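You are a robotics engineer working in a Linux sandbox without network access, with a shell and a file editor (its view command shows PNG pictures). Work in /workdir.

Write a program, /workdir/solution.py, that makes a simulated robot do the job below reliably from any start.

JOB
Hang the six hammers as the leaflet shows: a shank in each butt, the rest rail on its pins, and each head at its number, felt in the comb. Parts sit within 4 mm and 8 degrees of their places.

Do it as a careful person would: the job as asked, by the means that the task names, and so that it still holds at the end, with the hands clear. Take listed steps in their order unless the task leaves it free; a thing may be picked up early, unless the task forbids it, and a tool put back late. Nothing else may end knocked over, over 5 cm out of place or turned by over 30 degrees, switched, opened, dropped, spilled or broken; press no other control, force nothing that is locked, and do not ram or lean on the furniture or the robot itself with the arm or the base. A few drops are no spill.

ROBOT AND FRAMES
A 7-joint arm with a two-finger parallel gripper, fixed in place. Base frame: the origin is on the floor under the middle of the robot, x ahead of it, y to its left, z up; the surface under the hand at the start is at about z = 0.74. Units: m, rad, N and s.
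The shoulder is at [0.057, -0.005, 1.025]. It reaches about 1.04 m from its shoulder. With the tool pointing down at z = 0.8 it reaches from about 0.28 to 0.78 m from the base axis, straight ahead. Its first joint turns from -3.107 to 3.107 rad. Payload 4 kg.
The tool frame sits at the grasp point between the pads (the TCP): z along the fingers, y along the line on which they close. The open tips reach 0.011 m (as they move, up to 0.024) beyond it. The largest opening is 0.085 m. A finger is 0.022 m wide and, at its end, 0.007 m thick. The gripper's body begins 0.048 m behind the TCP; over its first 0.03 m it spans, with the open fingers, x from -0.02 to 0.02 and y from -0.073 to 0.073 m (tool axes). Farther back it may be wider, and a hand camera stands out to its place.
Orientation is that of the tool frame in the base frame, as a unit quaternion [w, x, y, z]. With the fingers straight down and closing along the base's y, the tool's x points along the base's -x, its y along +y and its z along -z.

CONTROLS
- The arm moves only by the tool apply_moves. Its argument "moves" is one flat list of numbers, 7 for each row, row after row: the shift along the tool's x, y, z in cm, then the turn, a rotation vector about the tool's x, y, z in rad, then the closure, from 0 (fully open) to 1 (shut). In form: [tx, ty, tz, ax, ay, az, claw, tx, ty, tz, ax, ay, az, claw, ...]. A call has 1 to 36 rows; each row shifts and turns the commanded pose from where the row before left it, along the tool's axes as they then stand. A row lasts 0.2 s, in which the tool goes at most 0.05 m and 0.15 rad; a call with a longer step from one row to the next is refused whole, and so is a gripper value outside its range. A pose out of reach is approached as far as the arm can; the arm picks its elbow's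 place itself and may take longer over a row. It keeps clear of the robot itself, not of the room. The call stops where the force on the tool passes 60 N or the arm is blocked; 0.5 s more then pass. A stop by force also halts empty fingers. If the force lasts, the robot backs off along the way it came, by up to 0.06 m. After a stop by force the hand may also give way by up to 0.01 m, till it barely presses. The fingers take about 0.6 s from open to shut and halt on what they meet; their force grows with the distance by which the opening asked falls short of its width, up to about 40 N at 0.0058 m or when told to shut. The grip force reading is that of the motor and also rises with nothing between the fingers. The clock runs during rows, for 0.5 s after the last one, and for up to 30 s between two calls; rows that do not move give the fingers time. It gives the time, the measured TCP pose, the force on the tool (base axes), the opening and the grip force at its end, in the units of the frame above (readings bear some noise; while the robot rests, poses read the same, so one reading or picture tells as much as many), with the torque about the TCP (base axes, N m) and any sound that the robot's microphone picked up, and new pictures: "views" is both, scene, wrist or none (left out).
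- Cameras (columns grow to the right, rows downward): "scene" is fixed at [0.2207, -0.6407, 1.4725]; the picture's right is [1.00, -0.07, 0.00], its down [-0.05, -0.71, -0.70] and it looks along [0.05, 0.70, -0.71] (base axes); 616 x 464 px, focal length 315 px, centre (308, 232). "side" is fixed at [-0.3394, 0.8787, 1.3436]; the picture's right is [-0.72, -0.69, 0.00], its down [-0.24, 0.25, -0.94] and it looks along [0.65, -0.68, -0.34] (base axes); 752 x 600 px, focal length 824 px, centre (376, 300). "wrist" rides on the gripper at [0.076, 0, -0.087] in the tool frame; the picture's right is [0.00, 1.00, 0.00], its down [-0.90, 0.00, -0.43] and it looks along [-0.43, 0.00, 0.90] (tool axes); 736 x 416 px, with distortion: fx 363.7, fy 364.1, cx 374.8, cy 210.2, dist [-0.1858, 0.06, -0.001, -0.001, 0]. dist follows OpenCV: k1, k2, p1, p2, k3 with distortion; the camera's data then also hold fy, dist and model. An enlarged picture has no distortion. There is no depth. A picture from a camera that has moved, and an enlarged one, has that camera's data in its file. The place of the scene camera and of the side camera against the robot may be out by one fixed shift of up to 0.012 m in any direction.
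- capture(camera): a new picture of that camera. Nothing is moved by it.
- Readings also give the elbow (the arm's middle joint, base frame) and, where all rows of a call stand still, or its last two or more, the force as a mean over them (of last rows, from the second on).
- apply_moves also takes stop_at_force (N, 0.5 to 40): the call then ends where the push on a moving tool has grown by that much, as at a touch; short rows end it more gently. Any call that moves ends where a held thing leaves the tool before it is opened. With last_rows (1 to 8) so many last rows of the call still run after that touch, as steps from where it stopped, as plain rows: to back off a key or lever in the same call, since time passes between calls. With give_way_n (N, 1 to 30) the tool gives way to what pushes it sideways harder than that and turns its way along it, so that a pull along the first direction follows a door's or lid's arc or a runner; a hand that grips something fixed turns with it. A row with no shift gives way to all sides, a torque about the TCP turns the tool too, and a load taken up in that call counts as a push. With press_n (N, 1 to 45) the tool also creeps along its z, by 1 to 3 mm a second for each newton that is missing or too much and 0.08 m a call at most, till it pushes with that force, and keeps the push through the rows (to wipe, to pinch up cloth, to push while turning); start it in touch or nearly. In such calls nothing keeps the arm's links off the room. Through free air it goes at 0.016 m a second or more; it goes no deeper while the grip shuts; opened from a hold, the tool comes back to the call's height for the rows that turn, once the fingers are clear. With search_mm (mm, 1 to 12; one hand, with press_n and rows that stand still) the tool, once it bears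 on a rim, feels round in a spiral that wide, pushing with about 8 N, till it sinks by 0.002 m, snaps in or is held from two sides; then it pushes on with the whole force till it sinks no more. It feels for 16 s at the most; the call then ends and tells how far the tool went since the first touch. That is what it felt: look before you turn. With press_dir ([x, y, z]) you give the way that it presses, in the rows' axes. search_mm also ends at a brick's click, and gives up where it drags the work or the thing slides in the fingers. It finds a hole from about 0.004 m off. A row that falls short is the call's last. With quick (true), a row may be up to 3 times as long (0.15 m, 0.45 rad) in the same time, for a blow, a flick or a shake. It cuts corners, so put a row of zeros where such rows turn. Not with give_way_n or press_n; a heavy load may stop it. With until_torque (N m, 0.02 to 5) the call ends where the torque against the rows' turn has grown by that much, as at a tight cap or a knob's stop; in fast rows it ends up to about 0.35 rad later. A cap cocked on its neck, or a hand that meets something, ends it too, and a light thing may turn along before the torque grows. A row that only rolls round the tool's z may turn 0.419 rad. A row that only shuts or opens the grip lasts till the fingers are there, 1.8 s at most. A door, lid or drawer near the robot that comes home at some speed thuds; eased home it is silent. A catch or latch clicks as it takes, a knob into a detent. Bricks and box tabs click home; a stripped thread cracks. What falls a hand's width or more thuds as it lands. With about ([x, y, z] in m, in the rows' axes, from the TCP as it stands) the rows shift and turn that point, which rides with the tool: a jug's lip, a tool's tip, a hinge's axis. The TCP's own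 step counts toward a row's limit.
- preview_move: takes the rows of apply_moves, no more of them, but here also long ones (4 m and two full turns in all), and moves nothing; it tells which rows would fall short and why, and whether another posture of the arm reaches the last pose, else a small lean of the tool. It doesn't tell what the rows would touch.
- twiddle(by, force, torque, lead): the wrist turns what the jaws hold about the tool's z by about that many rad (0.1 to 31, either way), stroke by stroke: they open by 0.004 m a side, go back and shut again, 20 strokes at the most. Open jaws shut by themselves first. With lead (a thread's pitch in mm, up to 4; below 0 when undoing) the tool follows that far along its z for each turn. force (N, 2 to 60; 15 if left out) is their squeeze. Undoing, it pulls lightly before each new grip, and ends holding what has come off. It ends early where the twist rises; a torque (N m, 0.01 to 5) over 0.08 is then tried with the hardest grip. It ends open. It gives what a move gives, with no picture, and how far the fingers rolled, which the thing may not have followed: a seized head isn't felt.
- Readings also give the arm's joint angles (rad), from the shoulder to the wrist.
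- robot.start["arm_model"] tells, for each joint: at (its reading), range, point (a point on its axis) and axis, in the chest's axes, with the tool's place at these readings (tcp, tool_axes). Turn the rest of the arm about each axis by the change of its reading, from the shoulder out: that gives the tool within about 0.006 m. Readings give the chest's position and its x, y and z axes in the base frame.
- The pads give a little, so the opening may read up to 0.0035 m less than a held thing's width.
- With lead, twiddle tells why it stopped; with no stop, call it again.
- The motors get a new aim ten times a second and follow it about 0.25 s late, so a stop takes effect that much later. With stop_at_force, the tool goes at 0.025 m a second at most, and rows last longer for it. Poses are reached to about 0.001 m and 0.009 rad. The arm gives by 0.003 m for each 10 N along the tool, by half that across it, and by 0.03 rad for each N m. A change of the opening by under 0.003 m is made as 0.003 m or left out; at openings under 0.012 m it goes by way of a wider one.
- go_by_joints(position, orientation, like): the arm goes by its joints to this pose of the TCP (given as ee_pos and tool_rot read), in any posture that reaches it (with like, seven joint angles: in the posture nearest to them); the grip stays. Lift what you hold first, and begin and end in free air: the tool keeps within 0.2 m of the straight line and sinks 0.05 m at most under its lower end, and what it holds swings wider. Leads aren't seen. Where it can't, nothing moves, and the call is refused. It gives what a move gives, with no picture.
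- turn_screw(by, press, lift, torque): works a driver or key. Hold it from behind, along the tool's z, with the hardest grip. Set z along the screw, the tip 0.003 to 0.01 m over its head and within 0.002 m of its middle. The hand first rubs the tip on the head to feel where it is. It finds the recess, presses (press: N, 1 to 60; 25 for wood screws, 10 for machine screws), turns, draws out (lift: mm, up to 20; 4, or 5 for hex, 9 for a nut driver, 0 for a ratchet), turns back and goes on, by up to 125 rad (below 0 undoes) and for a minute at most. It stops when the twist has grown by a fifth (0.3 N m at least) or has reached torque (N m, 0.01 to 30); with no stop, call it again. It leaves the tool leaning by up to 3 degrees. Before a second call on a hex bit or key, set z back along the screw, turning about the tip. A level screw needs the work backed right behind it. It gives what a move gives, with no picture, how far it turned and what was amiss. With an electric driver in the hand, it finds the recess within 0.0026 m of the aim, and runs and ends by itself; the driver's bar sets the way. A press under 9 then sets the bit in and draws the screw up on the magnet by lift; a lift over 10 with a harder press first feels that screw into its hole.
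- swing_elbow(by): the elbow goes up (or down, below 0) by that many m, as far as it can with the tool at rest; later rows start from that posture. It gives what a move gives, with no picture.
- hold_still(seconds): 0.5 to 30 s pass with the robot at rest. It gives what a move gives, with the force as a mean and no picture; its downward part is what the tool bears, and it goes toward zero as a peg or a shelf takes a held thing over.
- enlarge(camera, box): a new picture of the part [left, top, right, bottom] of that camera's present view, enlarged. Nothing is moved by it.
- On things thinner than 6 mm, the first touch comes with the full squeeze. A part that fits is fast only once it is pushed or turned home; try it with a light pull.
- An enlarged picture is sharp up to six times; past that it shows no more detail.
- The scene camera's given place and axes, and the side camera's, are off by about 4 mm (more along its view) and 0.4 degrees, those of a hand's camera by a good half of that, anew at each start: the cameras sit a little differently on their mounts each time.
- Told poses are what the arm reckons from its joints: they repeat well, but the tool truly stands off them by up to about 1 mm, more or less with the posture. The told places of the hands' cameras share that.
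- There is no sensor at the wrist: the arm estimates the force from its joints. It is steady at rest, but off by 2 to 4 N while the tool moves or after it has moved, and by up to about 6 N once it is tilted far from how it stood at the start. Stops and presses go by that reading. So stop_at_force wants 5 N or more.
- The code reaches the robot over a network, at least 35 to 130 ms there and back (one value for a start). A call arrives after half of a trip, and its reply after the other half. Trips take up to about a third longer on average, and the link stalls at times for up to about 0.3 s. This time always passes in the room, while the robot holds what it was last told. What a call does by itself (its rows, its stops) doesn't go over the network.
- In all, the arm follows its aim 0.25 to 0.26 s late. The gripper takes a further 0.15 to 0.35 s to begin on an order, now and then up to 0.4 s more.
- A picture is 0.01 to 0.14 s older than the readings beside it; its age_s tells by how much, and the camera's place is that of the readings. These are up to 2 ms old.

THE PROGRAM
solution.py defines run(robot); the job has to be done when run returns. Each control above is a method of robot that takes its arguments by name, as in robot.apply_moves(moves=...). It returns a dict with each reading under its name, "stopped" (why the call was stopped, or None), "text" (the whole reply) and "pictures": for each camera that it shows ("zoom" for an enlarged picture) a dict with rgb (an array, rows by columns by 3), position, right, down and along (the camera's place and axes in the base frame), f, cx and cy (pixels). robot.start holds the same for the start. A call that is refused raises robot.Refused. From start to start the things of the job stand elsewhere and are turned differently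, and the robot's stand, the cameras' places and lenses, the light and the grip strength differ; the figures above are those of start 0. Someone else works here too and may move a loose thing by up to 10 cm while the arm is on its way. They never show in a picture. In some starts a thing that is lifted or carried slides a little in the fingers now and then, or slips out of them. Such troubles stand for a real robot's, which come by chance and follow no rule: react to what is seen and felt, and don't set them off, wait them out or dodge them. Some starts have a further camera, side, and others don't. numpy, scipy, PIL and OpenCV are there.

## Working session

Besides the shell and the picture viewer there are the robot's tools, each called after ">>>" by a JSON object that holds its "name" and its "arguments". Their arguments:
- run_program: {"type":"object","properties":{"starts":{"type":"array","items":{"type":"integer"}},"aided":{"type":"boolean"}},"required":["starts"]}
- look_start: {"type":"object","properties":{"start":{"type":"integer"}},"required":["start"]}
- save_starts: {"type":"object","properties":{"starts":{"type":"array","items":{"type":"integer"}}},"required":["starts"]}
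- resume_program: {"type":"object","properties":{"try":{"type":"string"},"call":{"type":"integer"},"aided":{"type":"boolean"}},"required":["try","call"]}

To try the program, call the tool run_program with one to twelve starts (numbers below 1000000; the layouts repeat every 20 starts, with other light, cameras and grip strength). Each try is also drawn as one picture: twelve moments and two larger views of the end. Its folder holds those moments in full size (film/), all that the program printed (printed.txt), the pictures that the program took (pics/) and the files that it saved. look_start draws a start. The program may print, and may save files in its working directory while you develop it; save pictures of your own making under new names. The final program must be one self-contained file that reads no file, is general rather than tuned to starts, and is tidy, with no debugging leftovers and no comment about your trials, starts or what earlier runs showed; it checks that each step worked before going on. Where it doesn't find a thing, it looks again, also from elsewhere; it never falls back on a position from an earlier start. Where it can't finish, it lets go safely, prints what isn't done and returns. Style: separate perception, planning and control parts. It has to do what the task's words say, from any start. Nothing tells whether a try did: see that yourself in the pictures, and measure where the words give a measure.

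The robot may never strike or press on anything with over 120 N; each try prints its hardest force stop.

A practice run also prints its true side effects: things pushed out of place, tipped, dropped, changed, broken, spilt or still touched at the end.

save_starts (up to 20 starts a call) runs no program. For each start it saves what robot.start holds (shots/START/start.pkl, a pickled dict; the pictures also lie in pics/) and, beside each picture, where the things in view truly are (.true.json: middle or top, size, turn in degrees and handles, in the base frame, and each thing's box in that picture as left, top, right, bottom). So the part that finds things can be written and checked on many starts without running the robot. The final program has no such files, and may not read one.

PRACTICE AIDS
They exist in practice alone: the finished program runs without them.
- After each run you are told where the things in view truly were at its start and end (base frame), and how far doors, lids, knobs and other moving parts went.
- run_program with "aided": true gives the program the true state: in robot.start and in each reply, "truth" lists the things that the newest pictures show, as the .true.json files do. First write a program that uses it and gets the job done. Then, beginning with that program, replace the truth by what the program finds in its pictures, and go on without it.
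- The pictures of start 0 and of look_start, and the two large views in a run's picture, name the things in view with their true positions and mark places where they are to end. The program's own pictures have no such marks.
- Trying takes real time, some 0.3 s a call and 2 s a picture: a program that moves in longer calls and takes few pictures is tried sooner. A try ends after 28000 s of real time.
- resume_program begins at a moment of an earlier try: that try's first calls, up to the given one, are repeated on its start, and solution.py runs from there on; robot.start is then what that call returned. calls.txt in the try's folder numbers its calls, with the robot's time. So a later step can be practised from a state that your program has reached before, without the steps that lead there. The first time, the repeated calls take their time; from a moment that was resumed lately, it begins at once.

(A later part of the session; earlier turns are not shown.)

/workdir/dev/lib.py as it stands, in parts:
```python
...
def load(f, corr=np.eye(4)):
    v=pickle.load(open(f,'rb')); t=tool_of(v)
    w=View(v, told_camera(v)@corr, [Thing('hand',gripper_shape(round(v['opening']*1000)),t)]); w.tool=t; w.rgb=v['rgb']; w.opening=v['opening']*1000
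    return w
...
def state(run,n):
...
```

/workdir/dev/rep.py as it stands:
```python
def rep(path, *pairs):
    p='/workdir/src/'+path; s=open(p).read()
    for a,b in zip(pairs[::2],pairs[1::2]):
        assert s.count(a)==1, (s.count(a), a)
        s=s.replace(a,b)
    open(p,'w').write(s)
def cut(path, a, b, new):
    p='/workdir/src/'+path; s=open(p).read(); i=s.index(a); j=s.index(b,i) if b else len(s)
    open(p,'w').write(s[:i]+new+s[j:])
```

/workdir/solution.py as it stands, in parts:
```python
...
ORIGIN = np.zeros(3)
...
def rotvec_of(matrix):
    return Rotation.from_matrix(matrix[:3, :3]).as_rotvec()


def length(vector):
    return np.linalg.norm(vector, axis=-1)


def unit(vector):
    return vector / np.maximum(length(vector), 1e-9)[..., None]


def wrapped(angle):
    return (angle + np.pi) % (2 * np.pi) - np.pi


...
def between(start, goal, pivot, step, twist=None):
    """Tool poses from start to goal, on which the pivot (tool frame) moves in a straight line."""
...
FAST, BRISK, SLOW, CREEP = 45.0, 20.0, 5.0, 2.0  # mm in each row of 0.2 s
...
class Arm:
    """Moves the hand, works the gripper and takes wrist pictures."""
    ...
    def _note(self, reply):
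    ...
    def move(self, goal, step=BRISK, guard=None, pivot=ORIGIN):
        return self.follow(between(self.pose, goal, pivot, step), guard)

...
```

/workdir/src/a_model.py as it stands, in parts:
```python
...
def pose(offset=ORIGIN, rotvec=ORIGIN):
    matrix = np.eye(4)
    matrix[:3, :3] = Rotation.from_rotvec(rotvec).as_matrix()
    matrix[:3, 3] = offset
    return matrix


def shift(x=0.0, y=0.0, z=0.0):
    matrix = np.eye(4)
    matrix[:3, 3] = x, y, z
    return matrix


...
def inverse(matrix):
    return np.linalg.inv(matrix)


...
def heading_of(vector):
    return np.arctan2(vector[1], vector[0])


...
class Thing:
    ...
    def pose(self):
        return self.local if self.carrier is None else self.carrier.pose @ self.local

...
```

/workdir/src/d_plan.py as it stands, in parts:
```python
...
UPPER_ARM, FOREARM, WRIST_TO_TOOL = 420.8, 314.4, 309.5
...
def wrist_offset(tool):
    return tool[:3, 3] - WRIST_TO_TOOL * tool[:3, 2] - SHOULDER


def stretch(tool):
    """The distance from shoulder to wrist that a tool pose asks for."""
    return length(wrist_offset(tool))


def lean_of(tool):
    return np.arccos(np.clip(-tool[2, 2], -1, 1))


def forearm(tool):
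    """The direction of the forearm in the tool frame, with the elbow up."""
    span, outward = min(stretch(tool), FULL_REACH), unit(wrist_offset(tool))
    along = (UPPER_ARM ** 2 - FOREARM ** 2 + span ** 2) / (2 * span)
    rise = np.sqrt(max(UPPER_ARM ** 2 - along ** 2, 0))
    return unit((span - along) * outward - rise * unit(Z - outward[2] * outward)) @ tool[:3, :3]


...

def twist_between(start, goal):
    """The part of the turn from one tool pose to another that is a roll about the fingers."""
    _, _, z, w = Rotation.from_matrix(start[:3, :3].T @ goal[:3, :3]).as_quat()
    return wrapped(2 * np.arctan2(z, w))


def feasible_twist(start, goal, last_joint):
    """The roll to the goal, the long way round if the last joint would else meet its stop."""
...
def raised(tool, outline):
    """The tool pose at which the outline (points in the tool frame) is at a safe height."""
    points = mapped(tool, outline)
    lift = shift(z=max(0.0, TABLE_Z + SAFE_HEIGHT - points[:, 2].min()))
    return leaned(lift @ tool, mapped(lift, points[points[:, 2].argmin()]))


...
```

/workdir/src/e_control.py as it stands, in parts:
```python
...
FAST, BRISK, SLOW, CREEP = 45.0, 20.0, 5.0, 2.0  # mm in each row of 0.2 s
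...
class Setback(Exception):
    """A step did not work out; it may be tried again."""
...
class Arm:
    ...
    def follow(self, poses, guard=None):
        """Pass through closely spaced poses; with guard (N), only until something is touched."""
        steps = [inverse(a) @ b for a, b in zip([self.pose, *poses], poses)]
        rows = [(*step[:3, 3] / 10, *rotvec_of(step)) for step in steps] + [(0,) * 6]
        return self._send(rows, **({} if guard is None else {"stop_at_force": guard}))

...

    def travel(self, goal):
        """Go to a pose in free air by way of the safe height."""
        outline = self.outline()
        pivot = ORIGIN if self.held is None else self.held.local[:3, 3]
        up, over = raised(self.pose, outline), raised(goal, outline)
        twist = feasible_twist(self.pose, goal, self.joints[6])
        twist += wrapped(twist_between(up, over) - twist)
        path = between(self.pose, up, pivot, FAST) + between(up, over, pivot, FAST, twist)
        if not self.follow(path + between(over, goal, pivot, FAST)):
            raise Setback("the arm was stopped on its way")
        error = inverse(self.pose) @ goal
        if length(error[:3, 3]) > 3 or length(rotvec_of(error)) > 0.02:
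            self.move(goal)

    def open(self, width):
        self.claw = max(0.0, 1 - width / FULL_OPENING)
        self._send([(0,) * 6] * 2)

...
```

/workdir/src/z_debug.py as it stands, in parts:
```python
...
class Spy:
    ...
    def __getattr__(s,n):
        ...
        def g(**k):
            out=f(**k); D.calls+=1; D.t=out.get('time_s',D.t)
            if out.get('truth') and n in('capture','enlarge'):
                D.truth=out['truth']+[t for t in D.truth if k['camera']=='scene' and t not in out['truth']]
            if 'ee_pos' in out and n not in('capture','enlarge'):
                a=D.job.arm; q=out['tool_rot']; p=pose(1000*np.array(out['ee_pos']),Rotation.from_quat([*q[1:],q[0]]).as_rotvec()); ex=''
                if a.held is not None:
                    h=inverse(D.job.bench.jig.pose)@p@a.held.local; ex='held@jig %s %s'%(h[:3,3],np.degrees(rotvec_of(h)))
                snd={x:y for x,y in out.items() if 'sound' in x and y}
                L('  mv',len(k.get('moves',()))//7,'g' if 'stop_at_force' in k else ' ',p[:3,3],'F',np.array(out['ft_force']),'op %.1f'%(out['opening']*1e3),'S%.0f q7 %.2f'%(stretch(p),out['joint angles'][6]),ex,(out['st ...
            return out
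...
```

```bash
cd /workdir; cat dev/om.py dev/lib.py dev/rep.py; awk '/^PIC 70 /,/^PIC 82 /' runs/018_start56/log.txt | cut -c1-190
```

```text
import sys,cv2,numpy as np,glob
# om.py run cols scale n n n
run=sorted(glob.glob('/workdir/runs/'+sys.argv[1]))[-1]; cols=int(sys.argv[2]); sc=float(sys.argv[3]); ims=[]
for n in sys.argv[4:]:
    im=cv2.resize(cv2.imread('%s/o%03d.jpg'%(run,int(n))),None,fx=sc,fy=sc,interpolation=cv2.INTER_AREA); cv2.putText(im,n,(3,16),0,.6,(0,255,255),2); ims.append(im)
while len(ims)%cols: ims.append(ims[0]*0)
cv2.imwrite('/tmp/a.png',np.vstack([np.hstack(ims[i:i+cols]) for i in range(0,len(ims),cols)]))
import pickle, json, glob, time, sys
for _f in sorted(glob.glob('/workdir/src/[a-y]_*.py')): exec(compile(open(_f).read(), _f, 'exec'))
np.set_printoptions(precision=2, suppress=True, linewidth=170)
def tool_of(v):
    q=v['tool_rot']; return pose(1000*np.array(v['ee_pos']), Rotation.from_quat([*q[1:],q[0]]).as_rotvec())
def load(f, corr=np.eye(4)):
    v=pickle.load(open(f,'rb')); t=tool_of(v)
    w=View(v, told_camera(v)@corr, [Thing('hand',gripper_shape(round(v['opening']*1000)),t)]); w.tool=t; w.rgb=v['rgb']; w.opening=v['opening']*1000
    return w
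def truth(i):
    T={}
    for c in ('scene','wrist','side'):
        for t in json.load(open(f'/workdir/shots/{i}/pics/000_{c}.true.json'))['things']: T[t['name']]=t
    return T
def brief(p): return '(%.1f %.1f %.1f yaw %.1f tilt %.1f)'%(*p[:3,3],np.degrees(heading_of(p[:3,0])),np.degrees(angle_between(p[:3,2],Z)))
def overlay(view, things, scenery=(), k=1):
    im=np.ascontiguousarray(view.image.clip(0,255).astype(np.uint8)[...,::-1]); im=cv2.resize(im,None,fx=k,fy=k)
    o=Outline(things,view,[s for s in scenery if s not in things])
    for u in o.pixels: cv2.circle(im,tuple(int(round((c+.5)*k*16-8)) for c in u),16,(255,0,255),-1,cv2.LINE_AA,4)
    return im[::-1,::-1]
def grid(ims,cols,out='/tmp/a.png'):
    ims=list(ims)
    while len(ims)%cols: ims.append(ims[0]*0)
    cv2.imwrite(out,np.vstack([np.hstack(ims[i:i+cols]) for i in range(0,len(ims),cols)]))
def true_bench(i):
    T=truth(i); b=Bench(); b.missing=set()
    for th,n in((b.jig,'hammer jig'),(b.stand,'shank stand'),(b.rack,'head rack'),(b.rail,'hammer rest rail')):
        t=T.get(n) or dict(centre=[-1,0,0],yaw=0); th.pose=pose((1000*t['centre'][0],1000*t['centre'][1],TABLE_Z+8*(th is b.rail)),Z*t['yaw']*DEGREE)
    return b
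def dec(p):
    p=dict(p); p['rgb']=cv2.imdecode(p['rgb'],1); return p
def state(run,n):
    d=glob.glob('/workdir/runs/'+run)[-1]; v=pickle.load(open('%s/v%03d.pkl'%(d,n),'rb')); b=Bench(); b.missing=set(); b.table=v['table']
    hand=Thing('hand',gripper_shape(round(v['opening'])),v['tool']); held=None; C={'hand':hand,None:None,**{t.name:t for t in b.everything[:4]}}
    for t,(nm,p,c,m) in zip(b.everything,v['things']):
        t.name=nm; t.carrier=C[c]; t.pose=p
        if nm.startswith('head ') and nm[-1].isdigit(): t.shape=t.free_shape=head_shape(int(nm[-1]))
        if c=='hand': held=t
        if m: b.missing.add(t)
    w=View(dec(v['pic']),v['camera'],[hand]); s=None
    import os
    if os.path.exists('%s/s%03d.pkl'%(d,n)):
        p=dec(pickle.load(open('%s/s%03d.pkl'%(d,n),'rb'))); s=View(p,told_camera(p),[hand,Thing('wrist',WRIST,v['tool'])])
    T=pickle.load(open('%s/t%03d.pkl'%(d,n),'rb')) if os.path.exists('%s/t%03d.pkl'%(d,n)) else []
    return b,hand,held,w,s,T
def rep(path, *pairs):
    p='/workdir/src/'+path; s=open(p).read()
    for a,b in zip(pairs[::2],pairs[1::2]):
        assert s.count(a)==1, (s.count(a), a)
        s=s.replace(a,b)
    open(p,'w').write(s)
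def cut(path, a, b, new):
    p='/workdir/src/'+path; s=open(p).read(); i=s.index(a); j=s.index(b,i) if b else len(s)
    open(p,'w').write(s[:i]+new+s[j:])
PIC 70 f=771 t=419 call 284
   fit    jig q=0.64 [ 1.2  9.5 -7.4] [-0.4 -0.4  0.3] aside
   hold head 4 q=0.83 [ 0.1 -0.2  0.2] [-0.4 -0.  -0.1] 2
   TRUE-est [-0.1 -1.2 -0.8] tilt 1 est 0.2
  mv 12 g [641.9 -41.9 926.2] F [-0.2  0.7  2.3] op 10.5 S619 q7 2.40 held@jig [ 15.7  -4.2 176.8] [-0.1  0.1 -0.2] stopped in row 9: the force on the tool  
== let_go jig 18 36
  mv 2   [642.  -41.8 926.1] F [0.  0.9 1.1] op 17.5 S620 q7 2.40   
  mv 9 g [641.6 -41.4 962.2] F [-0.8  1.1 -0.1] op 17.5 S633 q7 2.43   
PIC 71 f=493 t=426 call 289
   fit    jig q=0.75 [ 0.1 -0.1 -0.1] [-0.  -0.   0.1] 1
   fit    jig q=0.64 [ 1.4  9.9 -7.6] [-0.4 -0.3  0.2] aside
   fit head 4 q=0.86 [-0.2  0.8 -0.4] [ 0.6 -0.5 -0.5] 2
== fetch_head head 5
  mv 2   [641.5 -41.5 961.9] F [-0.8  1.1 -0.1] op 17.5 S632 q7 2.43   
  mv 36   [ 489.6 -124.8  964.3] F [-0.5  0.3  2.4] op 17.5 S512 q7 -1.88   
  mv 13   [ 455.1 -142.9  826.4] F [-0.1 -0.4  2.5] op 17.5 S438 q7 -2.89   
PIC 72 f=521 t=439 call 294
   fit d rack q=0.86 [ 1.4 -0.2 -0.3] [-0.1 -0.4 -0.1] 1
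   fit head 5 q=0.84 [ 0.1 -0.1  0.2] [ 0.7 -1.7 -0.2] 1
  mv 2   [ 454.9 -142.8  826.7] F [-1.6 -1.1  2. ] op 17.5 S426 q7 -2.94   
  mv 9 g [ 454.4 -143.8  788.9] F [-1.9  0.3  2.6] op 17.5 S420 q7 -2.99   
  mv 2 g [ 454.5 -144.   789.2] F [-1.8  0.4  2.6] op 17.5 S419 q7 -2.99   
  mv 2   [ 455.2 -143.4  789.5] F [-1.5 -0.1  2.5] op 10.5 S420 q7 -2.99   
  mv 6 g [ 455.  -142.9  811.8] F [-1.1 -1.7 -0.7] op 10.5 S424 q7 -2.97 held@jig [ 147.  -172.8   62.4] [ 0.7 -1.7 15. ]  
== place_head head 5
  mv 12   [ 600.2  -89.5 1016.3] F [-2.1  0.5  1.4] op 10.5 S625 q7 -3.06 held@jig [ 69.7 -38.3 266.7] [-0.1 -0.   3.7]  
  mv 3   [ 608.9  -88.3 1015.7] F [-1.5  0.8  0.9] op 10.5 S630 q7 -3.07 held@jig [ 67.1 -29.8 266. ] [0.2 0.3 3.7]  
PIC 73 f=363 t=450 call 302
   fit    jig q=0.66 [ 1.4 -0.3 -0.3] [ 0.  -0.2 -0.1] 1
   fit    jig q=0.64 [ 0.  10.  -7.2] [-0.4 -0.2  0.4] aside
   hold head 5 q=0.78 [ 0.1  0.1 -0.3] [ 0.3 -0.1  0. ] 2
   TRUE-est [-0.6 -1.  -0.1] tilt 1 est 0.6
== check_hold  18
  mv 5   [ 615.8  -87.4 1001.6] F [-0.2  0.2  1.9] op 10.5 S631 q7 -3.07 held@jig [ 64.4 -22.6 251.7] [0.3 1.1 3.8]  
PIC 74 f=402 t=452 call 305
   fit    jig q=0.68 [ 0.2  0.  -0.4] [-0.  0. -0.] 1
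   fit    jig q=0.64 [-0.2  9.9 -6.7] [-0.4 -0.1  0.4] aside
   fit shank  q=0.77 [ 0.  -0.   0.1] [-0.2  0.1 -0. ] 2
   hold head 5 q=0.81 [-0.  -0.1  0.1] [-0.3 -0.1  0. ] 2
   TRUE-est [-1.6 -0.9  0. ] tilt 2 est 0.9
  mv 15 g [619.8 -86.5 988.6] F [-1.   0.   2.2] op 10.5 S628 q7 -3.07 held@jig [ 62.5 -19.  239.3] [0.1 1.5 3.9]  
  mv 13 g [623.8 -86.1 975.9] F [-1.4 -0.9  2.2] op 10.5 S625 q7 -3.06 held@jig [ 61.4 -15.1 226.5] [0.2 1.5 3.9]  
  mv 8 g [631.8 -79.5 947.8] F [ 0.3 -0.1  3. ] op 10.5 S620 q7 -3.08 held@jig [ 53.4  -8.3 198.4] [0.4 1.9 3.9]  
  mv 3 g [635.  -75.9 938.9] F [-0.7 -0.5  2.8] op 10.5 S621 q7 -3.07 held@jig [ 49.3  -5.8 189.6] [0.  2.2 4.3]  
  mv 2 g [636.7 -76.1 936.5] F [-0.7 -0.4  2.6] op 10.5 S621 q7 -3.07 held@jig [ 49.1  -4.1 187.2] [0.2 2.8 4.3]  
  mv 2 g [635.7 -75.5 935.8] F [-0.5 -0.4  2.3] op 10.5 S619 q7 -3.07 held@jig [ 48.7  -5.2 186.5] [0.3 2.7 4.3]  
PIC 75 f=776 t=462 call 313
   fit    jig q=0.64 [-0.4  9.9 -6.5] [-0.4 -0.2  0.4] aside
   hold head 5 q=0.83 [ 0.  -0.1 -0. ] [ 0.2  0.  -0.1] 2
   TRUE-est [-1.2 -0.8 -0.5] tilt 3 est 2.6
  mv 2 g [635.6 -75.5 935.6] F [-0.4 -0.4  2.1] op 10.5 S619 q7 -3.07 held@jig [ 48.7  -5.4 186.3] [0.4 2.7 4.3]  
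  mv 2 g [636.4 -74.5 935.6] F [-0.6 -0.3  2.4] op 10.5 S620 q7 -3.07 held@jig [ 47.6  -4.7 186.3] [0.4 2.7 4.4]  
PIC 76 f=773 t=466 call 317
   fit    jig q=0.64 [-0.5  9.8 -6.4] [-0.4 -0.2  0.4] aside
   hold head 5 q=0.84 [ 0.  -0.1  0.1] [ 0. -0. -0.] 2
   TRUE-est [-0.2 -0.3 -0.3] tilt 3 est 2.6
  mv 2 g [636.4 -76.2 935.7] F [-0.8  0.4  2.5] op 10.5 S620 q7 -3.07 held@jig [ 49.3  -4.5 186.5] [0.4 2.6 4.2]  
  mv 2 g [636.4 -74.9 935.7] F [-0.8  0.   2.8] op 10.5 S619 q7 -3.06 held@jig [ 48.1  -4.7 186.5] [0.5 2.5 4.2]  
PIC 77 f=772 t=469 call 321
   fit    jig q=0.64 [-0.4  9.8 -6.4] [-0.4 -0.2  0.4] aside
   hold head 5 q=0.85 [ 0.   0.1 -0.2] [-0.3 -0.   0. ] 2
   TRUE-est [-0.7 -0.5 -0.1] tilt 3 est 2.4
  mv 12 g [636.5 -74.7 933.5] F [0.1 0.  1.9] op 10.5 S616 q7 -3.06 held@jig [ 47.8  -4.4 184.1] [0.8 2.7 4.4] stopped in row 6: the force on the tool  
  mv 3   [636.3 -75.4 938.7] F [ 0.2 -0.5  1.8] op 10.5 S621 q7 -3.06 held@jig [ 48.6  -4.6 189.3] [-0.   2.5  4.4]  
!! SETBACK head 5 does not go home
== place_head head 5
  mv 5   [ 636.2  -76.  1017.9] F [-0.5 -0.7  0.4] op 10.5 S653 q7 -3.06 held@jig [ 49.4  -4.5 268.5] [0.1 2.5 4.4]  
  mv 2   [ 635.2  -76.8 1017.5] F [-0.4 -0.5  0.2] op 10.5 S653 q7 -3.06 held@jig [ 50.3  -5.4 268.1] [-0.   2.5  4.4]  
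PIC 78 f=363 t=475 call 327
   fit    jig q=0.73 [-0.3 -0.6  0.1] [-0.1 -0.   0. ] 1
   fit    jig q=0.62 [-0.1 10.4 -6.7] [-0.3 -0.1  0.4] aside
   hold head 5 q=0.73 [-0.1 -0.1 -0.1] [ 4.4 -0.  -0. ] 2
   TRUE-est [-0.5 -1.1  0.3] tilt 5 est 5.2
== check_hold  18
  mv 4   [ 636.3  -78.5 1008.1] F [-1.7 -0.4 -0.1] op 10.5 S651 q7 -3.06 held@jig [ 52.   -3.9 258.5] [4.2 3.  4.2]  
PIC 79 f=362 t=477 call 330
   fit    jig q=0.74 [-0.2  0.5  0. ] [ 0.   0.1 -0. ] 1
   fit    jig q=0.64 [ 0.   9.8 -6.6] [-0.4 -0.2  0.4] aside
   fit shank  q=0.71 [ 0.  -0.   0.1] [-0.2  0.1 -0. ] 2
   hold head 5 q=0.73 [-0.   0.1 -0. ] [-0.1 -0.   0. ] 2
   TRUE-est [-1.1 -1.4 -0.2] tilt 5 est 5.0
  mv 15 g [635.5 -80.  992.9] F [-0.7  0.   0.7] op 10.5 S648 q7 -3.06 held@jig [ 53.6  -4.8 243.4] [3.3 2.7 4.2]  
  mv 13 g [636.2 -80.6 983.8] F [-1.1 -0.8  1.3] op 10.5 S648 q7 -3.07 held@jig [ 54.   -4.1 234.3] [2.6 2.5 3.7]  
  mv 8 g [635.6 -77.5 950.2] F [0.3 0.5 0.8] op 10.5 S634 q7 -3.07 held@jig [ 51.1  -5.3 200.7] [2.5 2.6 4.2]  
  mv 4 g [637.4 -75.3 939.9] F [0.4 1.3 0.6] op 10.5 S632 q7 -3.06 held@jig [ 48.6  -3.9 190.4] [2.5 2.6 4.2]  
  mv 2 g [636.8 -74.7 937.1] F [0.7 0.8 0.7] op 10.5 S630 q7 -3.07 held@jig [ 48.1  -4.6 187.6] [2.5 2.6 4.2]  
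  mv 2 g [636.7 -74.8 935.8] F [0.7 1.  0.7] op 10.5 S630 q7 -3.07 held@jig [ 48.2  -4.7 186.3] [2.5 2.6 4.2]  
PIC 80 f=738 t=486 call 338
   fit    jig q=0.64 [ 0.2 10.  -6.7] [-0.3 -0.2  0.4] aside
   hold head 5 q=0.83 [ 0.1  0.  -0.1] [ 0.2  0.1 -0. ] 2
   TRUE-est [-0.5 -1.4  0.7] tilt 4 est 3.8
  mv 12 g [636.9 -74.5 931.2] F [0.3 0.3 0.1] op 10.5 S626 q7 -3.07 held@jig [ 47.9  -4.4 181.6] [3.3 2.8 4.2] stopped in row 8: the force on the tool  
  mv 3   [637.2 -74.6 939.1] F [-0.8  1.8 -1. ] op 10.5 S631 q7 -3.07 held@jig [ 47.9  -4.1 189.5] [2.9 3.1 4.1]  
!! SETBACK head 5 does not go home
== place_head head 5
  mv 5   [ 636.5  -75.2 1014.7] F [-1.8  1.4  0.8] op 10.5 S661 q7 -3.06 held@jig [ 48.7  -4.6 265.1] [2.9 3.1 4.1]  
  mv 2   [ 636.8  -76.6 1014.8] F [-1.9  0.3  0.1] op 10.5 S664 q7 -3.06 held@jig [ 50.   -4.2 265.3] [2.3 2.9 4.1]  
PIC 81 f=363 t=495 call 344
   fit    jig q=0.72 [0.1 0.2 0.2] [ 0. -0. -0.] 1
   fit    jig q=0.63 [ 0.1  9.7 -7. ] [-0.4 -0.2  0.4] aside
   hold head 5 q=0.74 [ 0.  -0.1  0.1] [ 4.1  0.1 -0.1] 2
   TRUE-est [-1.4 -1.4 -0. ] tilt 7 est 7.2
== check_hold  18
  mv 4   [ 638.2  -77.9 1005.9] F [-1.2 -0.8  0.7] op 10.5 S665 q7 -3.07 held@jig [ 51.1  -3.  256.3] [5.5 2.8 4. ]  
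PIC 82 f=373 t=497 call 347
```

```bash
cd /workdir; ls runs/018_start56 | grep -v '^[ovst][0-9][0-9][0-9]' ; sed -n 295,303p runs/018_start56/calls.txt | cut -c1-300; python - <<'E'
import pickle
s=pickle.load(open('shots/0/start.pkl','rb'))
for j in s['arm_model']['joints'] if isinstance(s['arm_model'],dict) and 'joints' in s['arm_model'] else [s['arm_model']]: print(j)
print({k:v for k,v in s['arm_model'].items() if k!='joints'} if isinstance(s['arm_model'],dict) else '')
E
grep -h -o 'S[0-9]* q7 -\?3\.0[4-9]' runs/01[5-8]*/log.txt | wc -l; for d in runs/01[5-8]*; do echo $d $(grep -c 'q7 -\?3\.0[5-9]' $d/log.txt); done
```

```text
calls.txt
film
film.png
log.txt
pics
printed.txt
solution.py
295 440.0 s apply_moves
296 442.4 s apply_moves
297 443.4 s apply_moves
298 444.8 s apply_moves
299 446.6 s apply_moves
300 449.2 s apply_moves
301 450.0 s apply_moves
302 450.1 s capture
303 450.3 s enlarge
{'at': [-0.55641, 0.35832, -1.04109, 1.38492, 0.30665, 1.57202, 2.68449], 'range': [[-3.05433, 3.05433], [-2.19911, 2.19911], [-3.05433, 3.05433], [0.03491, 2.53073], [-3.05433, 3.05433], [-2.04204, 2.04204], [-3.05433, 3.05433]], 'point': [[0.06, 0.0, -0.1284], [0.0572, -0.0046, 0.0], [0.1164, -0.049, 0.197], [0.1764, -0.0825, 0.396], [0.3609, 0.0148, 0.3977], [0.4559, 0.0616, 0.3976], [0.4554, 0.0617, 0.2301]], 'axis': [[0.0, 0.0, 1.0], [0.5282, 0.8491, 0.0], [-0.2978, 0.1852, -0.9365], [-0.4194, 0.8559, 0.3027], [-0.8978, -0.4403, 0.001], [-0.4403, 0.8978, 0.0009], [0.0023, 0.0002, 1.0]], 'slides': [False, False, False, False, False, False, False], 'tcp': [0.4551, 0.0617, 0.0881], 'tool_axes': [[-1.0, 0.0011, 0.0023], [0.0011, 1.0, -0.0002], [-0.0023, -0.0002, -1.0]]}
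{'at': [-0.55641, 0.35832, -1.04109, 1.38492, 0.30665, 1.57202, 2.68449], 'range': [[-3.05433, 3.05433], [-2.19911, 2.19911], [-3.05433, 3.05433], [0.03491, 2.53073], [-3.05433, 3.05433], [-2.04204, 2.04204], [-3.05433, 3.05433]], 'point': [[0.06, 0.0, -0.1284], [0.0572, -0.0046, 0.0], [0.1164, -0.049, 0.197], [0.1764, -0.0825, 0.396], [0.3609, 0.0148, 0.3977], [0.4559, 0.0616, 0.3976], [0.4554, 0.0617, 0.2301]], 'axis': [[0.0, 0.0, 1.0], [0.5282, 0.8491, 0.0], [-0.2978, 0.1852, -0.9365], [-0.4194, 0.8559, 0.3027], [-0.8978, -0.4403, 0.001], [-0.4403, 0.8978, 0.0009], [0.0023, 0.0002, 1.0]], 'slides': [False, False, False, False, False, False, False], 'tcp': [0.4551, 0.0617, 0.0881], 'tool_axes': [[-1.0, 0.0011, 0.0023], [0.0011, 1.0, -0.0002], [-0.0023, -0.0002, -1.0]]}
161
runs/015_start25 2
runs/015_start29 2
runs/016_start21 9
runs/016_start34 0
runs/017_start51 0
runs/017_start53 0
runs/017_start54 0
runs/017_start55 2
runs/017_start56 3
runs/017_start57 2
runs/017_start58 2
runs/017_start59 0
runs/017_start60 3
runs/017_start61 3
runs/017_start62 0
runs/017_start64 0
runs/018_start26 0
runs/018_start56 116
runs/018_start64 2
```

```bash
cd /workdir; for r in 016_start21 017_start56 017_start60; do echo $r; grep -B2 -A2 'q7 -\?3\.0[5-9]' runs/$r/log.txt | cut -c1-150 | head -24; done; cat > dev/t11.py <<'E'
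exec(open('/workdir/dev/lib.py').read())
for n in (72,73,75):
    v=pickle.load(open('/workdir/runs/018_start56/v%03d.pkl'%n,'rb')); t=v['tool']
    print(n, heading_of(forearm(t)), forearm(t), stretch(t))
b,hand,held,w,s,T=state('018_start56',75)
g=b.jig.pose@shift(48,-5,177)@inverse(held.local); print(heading_of(forearm(g)), np.degrees(lean_of(g)))
E
python dev/t11.py
```

```text
016_start21
   fit pads   q=0.80 [ 2.  -1.9  0.8] [-0.1 -0.  -0.1] 1
== find 
  mv 11   [ 484.6   23.  1179.5] F [-0.5  1.9  0.1] op 40.3 S629 q7 3.06   
PIC 2 f=363 t=5 call 4
   fit jig    q=0.64 [1.5 0.2 1.9] [ 0.3 -0.  -0.9] 1
--
   fit t rail q=0.78 [-0.3 -0.  -0.1] [-0.1 -0.1  0.1] 1
== fetch_shank 0
  mv 2   [ 484.5   23.2 1179.6] F [-0.4  1.8 -0.1] op 19.3 S629 q7 3.06   
  mv 12   [501.  264.1 895.7] F [-0.5  1.1  0.5] op 19.6 S545 q7 2.86   
PIC 7 f=492 t=13 call 11
--
  mv 2   [503.1 343.7 846.1] F [-0.1  2.3  0.9] op 5.3 S575 q7 2.93   
  mv 7 g [503.4 343.8 874.6] F [ 0.8  2.2 -0.9] op 5.3 S583 q7 2.95 held@jig [-279.1 -158.1   38.8] [-0.4  0.4 30.5]  
  mv 8   [ 609.1  216.6 1032.1] F [0.6 0.9 0.1] op 26.0 S663 q7 3.06   
DROP shank 0.45 [ 609.1  216.6 1032.1]
== fetch_shank 4
  mv 2   [ 607.8  217.3 1032.7] F [ 0.2  0.8 -0.5] op 18.8 S662 q7 3.06   
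  mv 7   [550.3 303.1 895.9] F [-0.1  0.7 -0.8] op 18.8 S604 q7 2.99   
PIC 11 f=416 t=69 call 48
--
  mv 2   [550.8 303.4 845.9] F [0.4 0.9 0.8] op 5.6 S591 q7 2.96   
  mv 7 g [551.  302.9 874.8] F [-1.1  0.9 -1.3] op 5.6 S598 q7 2.98 held@jig [-227.6 -120.9   39.3] [-0.1 -0.1 26.5]  
  mv 9   [ 671.9  129.  1031.8] F [-0.6  1.8 -0.5] op 26.0 S687 q7 3.06   
017_start56
   fit pads   q=0.78 [-1.9 -0.3  2.1] [ 0.1 -0.   0.1] 1
== find 
  mv 8   [ 489.    25.6 1177.9] F [-1.5  0.8  1.4] op 39.5 S631 q7 -3.07   
PIC 2 f=363 t=4 call 4
   fit jig    q=0.61 [ 3.2 -2.3  0.8] [ 0.2 -0.  -3.6] 1
--
   fit t rail q=0.76 [ 0.1 -0.2 -0.2] [-0.1 -0.2  0.1] 1
== fetch_shank 0
  mv 2   [ 489.    25.4 1177.9] F [-1.5  0.9  1.4] op 18.5 S631 q7 -3.07   
  mv 10   [415.3 164.6 895.8] F [-1.4 -0.2  0.5] op 18.5 S431 q7 -2.84   
PIC 7 f=513 t=12 call 11
--
  mv 7 g [481.9 230.9 873.6] F [-1.2  0.8  0.8] op 5.3 S505 q7 2.88 held@jig [-227.7 -206.2   39.5] [-0.1  0.5 39.6]  
== place_shank 5
  mv 16   [ 628.3 -105.6 1032.5] F [-0.4  0.3  0.2] op 5.3 S657 q7 3.05 held@jig [ 80.7  -5.3 197.9] [ 0.2 -0.1  0.1]  
PIC 38 f=363 t=192 call 142
   fit jig    q=0.70 [0.2 0.2 0.1] [ 0.1  0.  -0.1] 1
017_start60
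  mv 6 g [386.2  38.1 808.3] F [ 1.5  0.4 -1. ] op 10.2 S335 q7 2.42 held@jig [ -31.9 -222.6   61.5] [  0.9   1.6 -16.3]  
== place_head 5
  mv 12   [627.5 -18.9 961.9] F [0.6 0.8 0.5] op 10.2 S620 q7 3.06 held@jig [ 81.5  -2.2 215.2] [-0.4  0.1 -0.1]  
PIC 81 f=363 t=443 call 333
   fit jig    q=0.67 [ 0.1 -0.2  0.4] [-0.  -0.1 -0.1] 1
  mv 2   [625.6 -17.  957. ] F [0.9 0.1 0.6] op 10.2 S614 q7 3.05 held@jig [ 79.3  -3.4 209.9] [ 0.1  0.  -0.1]  
PIC 82 f=394 t=444 call 335
   fit jig    q=0.70 [ 0.1  0.  -0.3] [-0.  -0.   0.1] 1
--
== let_go jig 18 36
  mv 2   [624.7 -18.4 922.2] F [0.5 1.5 0.1] op 17.6 S597 q7 3.03   
  mv 9 g [624.7 -18.1 959.1] F [ 0.3  1.4 -0.8] op 17.6 S611 q7 3.05   
PIC 84 f=496 t=459 call 347
   fit jig    q=0.75 [0.1 0.2 0.2] [ 0.1  0.1 -0. ] 1
72 -2.668754202335881 [-0.57 -0.29  0.77] 437.91535996850166
73 -3.07747002125045 [-0.99 -0.06  0.14] 630.3824309349594
75 -3.0630107827315984 [-0.95 -0.07  0.31] 618.7268556052503
3.102943864229767 0.15549344307544244
```

```bash
cd /workdir; cat > dev/x_elbow.py <<'E'
np.set_printoptions(precision=2, suppress=True, linewidth=200)
def run(robot):
    s=dict(robot.start)
    if 'wrist' not in s.get('pictures',{}): s['pictures']=robot.capture(camera='wrist')['pictures']
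    class R:
        start=s
        def __getattr__(self,n): return getattr(robot,n)
    arm=Arm(R()); arm.claw=1.0
    goal=np.array(GOAL)
    def show(tag):
        e=inverse(goal)@arm.pose
        print(tag,np.array(arm.joints),'err',e[:3,3],np.degrees(rotvec_of(e)),'need %.2f'%heading_of(forearm(goal)))
    show('start')
    steps = [inverse(a) @ b for a, b in zip([arm.pose, *between(arm.pose,goal,ORIGIN,20)], between(arm.pose,goal,ORIGIN,20))]
    r=robot.preview_move(moves=[float(v) for st in steps for v in (*st[:3,3]/10,*rotvec_of(st),1.0)]); print(r['text'][:500], [k for k in r])
    arm.move(goal); show('move')
    arm.move(goal); show('move')
    q=Rotation.from_matrix(goal[:3,:3]).as_quat()
    like=list(arm.joints); like[6]*=0.75
    r=robot.go_by_joints(position=list(goal[:3,3]/1000),orientation=[q[3],*q[:3]],like=like); arm._note(r); show('gbj'); print(r['time_s'],r['elbow'])
    for k in range(3):
        goal=shift(z=-15)@goal; arm.move(goal,SLOW); show('down')
    for k in range(4):
        arm.move(goal,SLOW); show('stay')
    goal=shift(z=45)@goal; arm.move(goal,SLOW); show('up')
E
python - <<'E'
exec(open('/workdir/dev/lib.py').read())
b,hand,held,w,s,T=state('018_start56',75)
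g=b.jig.pose@shift(48,-5,266)@inverse(held.local)
src=''.join(open(f).read() for f in sorted(glob.glob('/workdir/src/[a-y]_*.py')))
open('/workdir/solution.py','w').write(src+'\nGOAL=%r\n'%g.tolist()+open('/workdir/dev/x_elbow.py').read())
E
```

```text
(no output)
```

>>> {"name": "resume_program", "arguments": {"try": "018_start56", "call": 301}}

```text
start 56: the program crashed; ended at 452 s after 5 calls; force stops 0; side effects: hammer head is still touched; picture: runs/019_start56/film.png
truly, at the start (base frame, m): hammer jig middle [0.647, -0.027, 0.828], turned -100.0 degrees; hammer shank middle [0.435, 0.243, 0.802], turned -104.0 degrees; felt hammer head middle [0.47, -0.046, 0.779], turned -84.0 degrees; hammer shank middle [0.481, 0.231, 0.802], turned -104.0 degrees; felt hammer head middle [0.483, -0.173, 0.779], turned -84.0 degrees; hammer shank middle [0.425, 0.204, 0.802], turned -104.0 degrees; felt hammer head middle [0.476, -0.11, 0.779], turned -84.0 degrees; hammer shank middle [0.471, 0.192, 0.802], turned -104.0 degrees; felt hammer head middle [0.467, -0.014, 0.779], turned -84.0 degrees; hammer shank middle [0.415, 0.165, 0.802], turned -104.0 degrees; felt hammer head middle [0.48, -0.142, 0.779], turned -84.0 degrees; hammer shank middle [0.461, 0.153, 0.802], turned -104.0 degrees; felt hammer head middle [0.473, -0.078, 0.779], turned -84.0 degrees; hammer rest rail middle [0.589, -0.311, 0.748], turned -10.0 degrees; head rack middle [0.471, -0.094, 0.761], turned -84.0 degrees
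truly, at the end (base frame, m): hammer jig middle [0.647, -0.027, 0.828], turned -100.0 degrees; hammer shank middle [0.639, -0.042, 0.866], turned -145.0 degrees; felt hammer head middle [0.68, 0.049, 0.917], turned -99.0 degrees; hammer shank middle [0.628, -0.105, 0.866], turned -144.0 degrees; felt hammer head middle [0.674, 0.017, 0.917], turned -100.0 degrees; hammer shank middle [0.649, 0.022, 0.867], turned -127.0 degrees; felt hammer head middle [0.67, -0.014, 0.917], turned -99.0 degrees; hammer shank middle [0.634, -0.073, 0.866], turned -138.0 degrees; felt hammer head middle [0.666, -0.046, 0.917], turned -100.0 degrees; hammer shank middle [0.654, 0.053, 0.866], turned -122.0 degrees; felt hammer head middle [0.641, -0.088, 1.006], turned -96.0 degrees; hammer shank middle [0.644, -0.01, 0.866], turned -126.0 degrees; felt hammer head middle [0.472, -0.077, 0.779], turned -84.0 degrees; hammer rest rail middle [0.627, -0.023, 0.866], turned -99.0 degrees; head rack middle [0.47, -0.094, 0.761], turned -84.0 degrees; leaflet middle [0.896, 0.056, 0.873], turned -94.0 degrees
start [ 2.89 -0.62  3.05  1.1   0.04  1.43 -3.07] err [ 24.38 -18.25  -0.45] [-0.34 -0.16 -3.88] need 3.10
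would fall short: row 1, 2 (row 1: joint 3, 7 at its end (1 is at the shoulder); short by 0.009 m and 0.035 rad; another posture of the arm reaches the last pose) ['stopped', 'text', 'would fall short', 'pictures']
move [ 2.88 -0.64  3.04  1.06  0.04  1.44 -3.07] err [ 18.3  -15.8   -0.13] [-1.13  0.02 -3.88] need 3.10
move [ 2.88 -0.64  3.04  1.05  0.04  1.45 -3.07] err [ 16.08 -15.72  -1.02] [-1.13  0.02 -3.88] need 3.10
Traceback (most recent call last):
  File "solution.py", line 1908, in run
    r=robot.go_by_joints(position=list(goal[:3,3]/1000),orientation=[q[3],*q[:3]],like=like); arm._note(r); show('gbj'); print(r['time_s'],r['elbow'])
Refused: it found no way there; nothing moved
```

```bash
cd /workdir; python - <<'E'
exec(open('dev/rep.py').read())
rep('d_plan.py','''def twist_between(start, goal):''','''def upright_arm(tool):
    """The tool pose, shifted to where the upper arm stands upright and the forearm is level."""
    offset = wrist_offset(tool)
    return shift(*(UPPER_ARM * Z + FOREARM * unit(offset * (1, 1, 0)) - offset)) @ tool


def twist_between(start, goal):''')
cut('e_control.py','    def travel(self, goal):','    def open(self, width):','''    def _cross_to(self, goal):
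        outline = self.outline()
        pivot = ORIGIN if self.held is None else self.held.local[:3, 3]
        up, over = raised(self.pose, outline), raised(goal, outline)
        twist = feasible_twist(self.pose, goal, self.joints[6])
        twist += wrapped(twist_between(up, over) - twist)
        path = between(self.pose, up, pivot, FAST) + between(up, over, pivot, FAST, twist)
        if not self.follow(path + between(over, goal, pivot, FAST)):
            raise Setback("the arm was stopped on its way")

    def _unwind(self):
        """Take back the half turn that the first and third joints can pick up, each against the
        other, when the upper arm passes the vertical; it leaves both of them at their stops."""
        self._cross_to(upright_arm(self.pose))
        x, y, z, w = Rotation.from_matrix(self.pose[:3, :3]).as_quat()
        like = [heading_of(wrist_offset(self.pose)), 0.0, 0.0, *self.joints[3:]]
        with contextlib.suppress(self.robot.Refused):
            self._note(self.robot.go_by_joints(position=list(self.pose[:3, 3] / 1000),
                                               orientation=[w, x, y, z], like=like))

    def travel(self, goal):
        """Go to a pose in free air by way of the safe height."""
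        self._cross_to(goal)
        if abs(self.joints[2]) > 2.2:
            self._unwind()
            self._cross_to(goal)
        error = inverse(self.pose) @ goal
        if length(error[:3, 3]) > 3 or length(rotvec_of(error)) > 0.02:
            self.move(goal)

''')
rep('z_debug.py',"'S%.0f q7 %.2f'%(stretch(p),out['joint angles'][6])","'S%.0f q %s'%(stretch(p),' '.join('%.2f'%x for x in out['joint angles']))")
E
cat > dev/x_elbow.py <<'E'
np.set_printoptions(precision=2, suppress=True, linewidth=200)
def run(robot):
    s=dict(robot.start)
    if 'wrist' not in s.get('pictures',{}): s['pictures']=robot.capture(camera='wrist')['pictures']
    class R:
        start=s
        def __getattr__(self,n):
            f=getattr(robot,n)
            if n=='Refused': return f
            def g(**k):
                try: r=f(**k)
                except robot.Refused as e: print(n,e); raise
                print('  ',n,r['time_s'],np.array(r['ee_pos'])*1000,np.array(r['joint angles'])); return r
            return g
    arm=Arm(R()); arm.claw=1.0
    goal=np.array(GOAL)
    def show(tag):
        e=inverse(goal)@arm.pose
        print(tag,'err',e[:3,3],np.degrees(rotvec_of(e)),'need %.2f'%heading_of(forearm(goal)))
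    show('start')
    arm.travel(goal); show('travel')
    for k in range(3):
        goal=shift(z=-15)@goal; arm.move(goal,SLOW); show('down')
    goal=shift(z=45)@goal; arm.move(goal,SLOW); show('up')
E
python - <<'E'
exec(open('/workdir/dev/lib.py').read())
b,hand,held,w,s,T=state('018_start56',75)
g=b.jig.pose@shift(48,-5,266)@inverse(held.local)
src=''.join(open(f).read() for f in sorted(glob.glob('/workdir/src/[a-y]_*.py')))
open('/workdir/solution.py','w').write(src+'\nGOAL=%r\n'%g.tolist()+open('/workdir/dev/x_elbow.py').read())
E
```

```text
(no output)
```

>>> {"name": "resume_program", "arguments": {"try": "018_start56", "call": 301}}

```text
start 56: the program ran to its end; ended at 471 s after 9 calls; force stops 0; side effects: hammer head is still touched; picture: runs/020_start56/film.png
truly, at the start (base frame, m): hammer jig middle [0.647, -0.027, 0.828], turned -100.0 degrees; hammer shank middle [0.435, 0.243, 0.802], turned -104.0 degrees; felt hammer head middle [0.47, -0.046, 0.779], turned -84.0 degrees; hammer shank middle [0.481, 0.231, 0.802], turned -104.0 degrees; felt hammer head middle [0.483, -0.173, 0.779], turned -84.0 degrees; hammer shank middle [0.425, 0.204, 0.802], turned -104.0 degrees; felt hammer head middle [0.476, -0.11, 0.779], turned -84.0 degrees; hammer shank middle [0.471, 0.192, 0.802], turned -104.0 degrees; felt hammer head middle [0.467, -0.014, 0.779], turned -84.0 degrees; hammer shank middle [0.415, 0.165, 0.802], turned -104.0 degrees; felt hammer head middle [0.48, -0.142, 0.779], turned -84.0 degrees; hammer shank middle [0.461, 0.153, 0.802], turned -104.0 degrees; felt hammer head middle [0.473, -0.078, 0.779], turned -84.0 degrees; hammer rest rail middle [0.589, -0.311, 0.748], turned -10.0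 degrees; head rack middle [0.471, -0.094, 0.761], turned -84.0 degrees
truly, at the end (base frame, m): hammer jig middle [0.647, -0.027, 0.828], turned -100.0 degrees; hammer shank middle [0.639, -0.042, 0.866], turned -145.0 degrees; felt hammer head middle [0.68, 0.049, 0.917], turned -99.0 degrees; hammer shank middle [0.628, -0.105, 0.866], turned -144.0 degrees; felt hammer head middle [0.674, 0.017, 0.917], turned -100.0 degrees; hammer shank middle [0.649, 0.022, 0.867], turned -127.0 degrees; felt hammer head middle [0.67, -0.014, 0.917], turned -99.0 degrees; hammer shank middle [0.634, -0.073, 0.866], turned -138.0 degrees; felt hammer head middle [0.666, -0.046, 0.917], turned -100.0 degrees; hammer shank middle [0.654, 0.053, 0.866], turned -122.0 degrees; felt hammer head middle [0.659, -0.077, 1.004], turned -100.0 degrees; hammer shank middle [0.644, -0.01, 0.866], turned -126.0 degrees; felt hammer head middle [0.472, -0.077, 0.779], turned -84.0 degrees; hammer rest rail middle [0.627, -0.023, 0.866], turned -99.0 degrees; head rack middle [0.47, -0.094, 0.761], turned -84.0 degrees; leaflet middle [0.896, 0.056, 0.873], turned -94.0 degrees
start err [ 24.38 -18.25  -0.45] [-0.34 -0.16 -3.88] need 3.10
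   apply_moves 451.1 [ 612.1  -87.5 1015.9] [ 2.88 -0.62  3.04  1.09  0.04  1.43 -3.07]
   apply_moves 453.5 [ 374.   -48.2 1137.2] [ 2.45  0.01  2.7   1.58 -0.02  1.57 -2.99]
   go_by_joints 460.9 [ 373.3  -49.1 1136.9] [ 0.56 -0.02  0.72  1.58 -0.01  1.57 -3.07]
   apply_moves 463.5 [ 637.2  -73.1 1017.1] [ 0.    0.69  0.3   0.98 -0.2   1.49 -3.06]
travel err [-0.99  1.47 -1.77] [-0.25 -0.4  -0.21] need 3.10
   apply_moves 465.1 [ 636.1  -74.3 1000.3] [ 0.01  0.69  0.3   1.02 -0.19  1.45 -3.06]
down err [-0.1   0.1   0.03] [ 0.13 -0.09 -0.21] need 3.10
   apply_moves 466.5 [636.2 -74.8 985.8] [ 0.01  0.7   0.3   1.04 -0.2   1.42 -3.06]
down err [-0.28 -0.38 -0.47] [-0.07  0.28  0.14] need 3.10
   apply_moves 468.1 [635.3 -74.2 970. ] [ 0.05  0.71  0.37  1.09 -0.24  1.37 -3.02]
down err [0.71 0.06 0.33] [ 0.12 -0.2   0.14] need 3.10
   apply_moves 470.9 [ 636.2  -73.9 1015.3] [ 0.04  0.7   0.38  0.97 -0.24  1.51 -3.04]
up err [-0.13  0.51  0.03] [-0.09  0.05  0.14] need 3.10
```

```bash
cd /workdir; awk '/^PIC 99 /,/^PIC 114 /' runs/018_start56/log.txt | grep -v '^  mv' | cut -c1-150; python dev/om.py 018_start56 3 0.7 100 101 106 107 108 109
```

```text
PIC 99 f=732 t=602 call 440
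   fit    jig q=0.65 [ 0.1  9.5 -6.4] [-0.2 -0.4  0.4] aside
   hold head 5 q=0.83 [-0.2 -0.2  0.6] [ 0.2 -0.   0.3] 2
   TRUE-est [-0.6 -1.   0.5] tilt 3 est 3.4
PIC 100 f=732 t=607 call 445
   fit    jig q=0.65 [ 0.1  9.4 -6.3] [-0.2 -0.4  0.4] aside
   hold head 5 q=0.84 [ 0.  -0.   0.1] [ 0.2  0.1 -0.1] 2
   TRUE-est [-0.3 -0.9 -0. ] tilt 3 est 3.6
== let_go jig 18 36
PIC 101 f=520 t=615 call 450
   fit    jig q=0.72 [-0.1  0.3  0.2] [ 0.1 -0.1 -0. ] 1
   fit    jig q=0.63 [ 0.   9.  -6.3] [-0.2 -0.3  0.5] aside
   fit head 5 q=0.78 [0.7 0.2 2.4] [8.2 0.4 4.7] 2
!! SETBACK head 5 does not sit at its place
== search head 5
== find 
PIC 102 f=363 t=622 call 456
PIC 103 f=670 t=622 call 457
   fit    jig q=0.74 [-0.  -0.5  0.1] [-0.  -0.   0.1] 1
PIC 104 f=1257 t=622 call 458
   fit  stand q=0.93 [ 1.2  0.7 -1.3] [-0.  0. -0.] 1
PIC 105 f=1053 t=622 call 459
   fit d rack q=0.87 [ 1.2 -0.1 -1.1] [-0.8 -0.4  0.1] 1
PIC 106 f=363 t=625 call 461
PIC 107 f=363 t=636 call 464
PIC 108 f=363 t=639 call 467
   loose head 5 q=0.29 [-8.3  2.1 -2.7] [ -5.5 -10.5  -5.8] 3
     colour 0.82 at [ 872.9 -113.6  903.4] tilt 132
   loose head 5 q=0.25 [-0.1 -3.3 -3.4] [   6.4 -176.6  -11.8] 3
     colour 0.86 at [ 891.4 -112.8  920.4] tilt 69
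   loose head 5 q=0.19 [ 3.1  2.1 -2. ] [2.7 7.3 1.5] 3
     colour 0.93 at [ 895.9 -126.1  913.1] tilt 124
   loose head 5 q=0.20 [-3.2 -0.4 -3.8] [ -3.4 -47.1  -7.6] 3
     colour 0.87 at [851.8 194.  806. ] tilt 34
   loose head 5 q=0.26 [ 8.2 -4.7  0.6] [   1.9 -110.1   10.2] 3
     colour 0.72 at [801.7 177.8 844.6] tilt 122
PIC 109 f=363 t=653 call 470
PIC 110 f=363 t=656 call 472
PIC 111 f=363 t=667 call 475
   loose head 5 q=0.18 [3.1 3.  0. ] [ -6.8 100.   -0.5] 3
     colour 0.81 at [818.1 197.4 842.9] tilt 61
   loose head 5 q=0.21 [-1.7  7.4 10.7] [-10.6 169.5 -24.3] 3
     colour 0.65 at [806.6 196.3 848.1] tilt 41
   loose head 5 q=0.18 [-7.1  3.9 -2.3] [-7.3 -8.3  4.5] 3
     colour 0.69 at [794.1 181.8 852.4] tilt 123
   loose head 5 q=0.28 [-2.1 -3.6 -0.3] [13.8 53.7  5.3] 3
     colour 0.74 at [818.6 175.  823.7] tilt 113
   loose head 5 q=0.17 [-3.1  2.4  2.7] [12.5  5.3  7.3] 3
     colour 0.60 at [787.2 194.4 854.2] tilt 125
PIC 112 f=363 t=681 call 478
PIC 113 f=363 t=684 call 480
PIC 114 f=363 t=697 call 483
```

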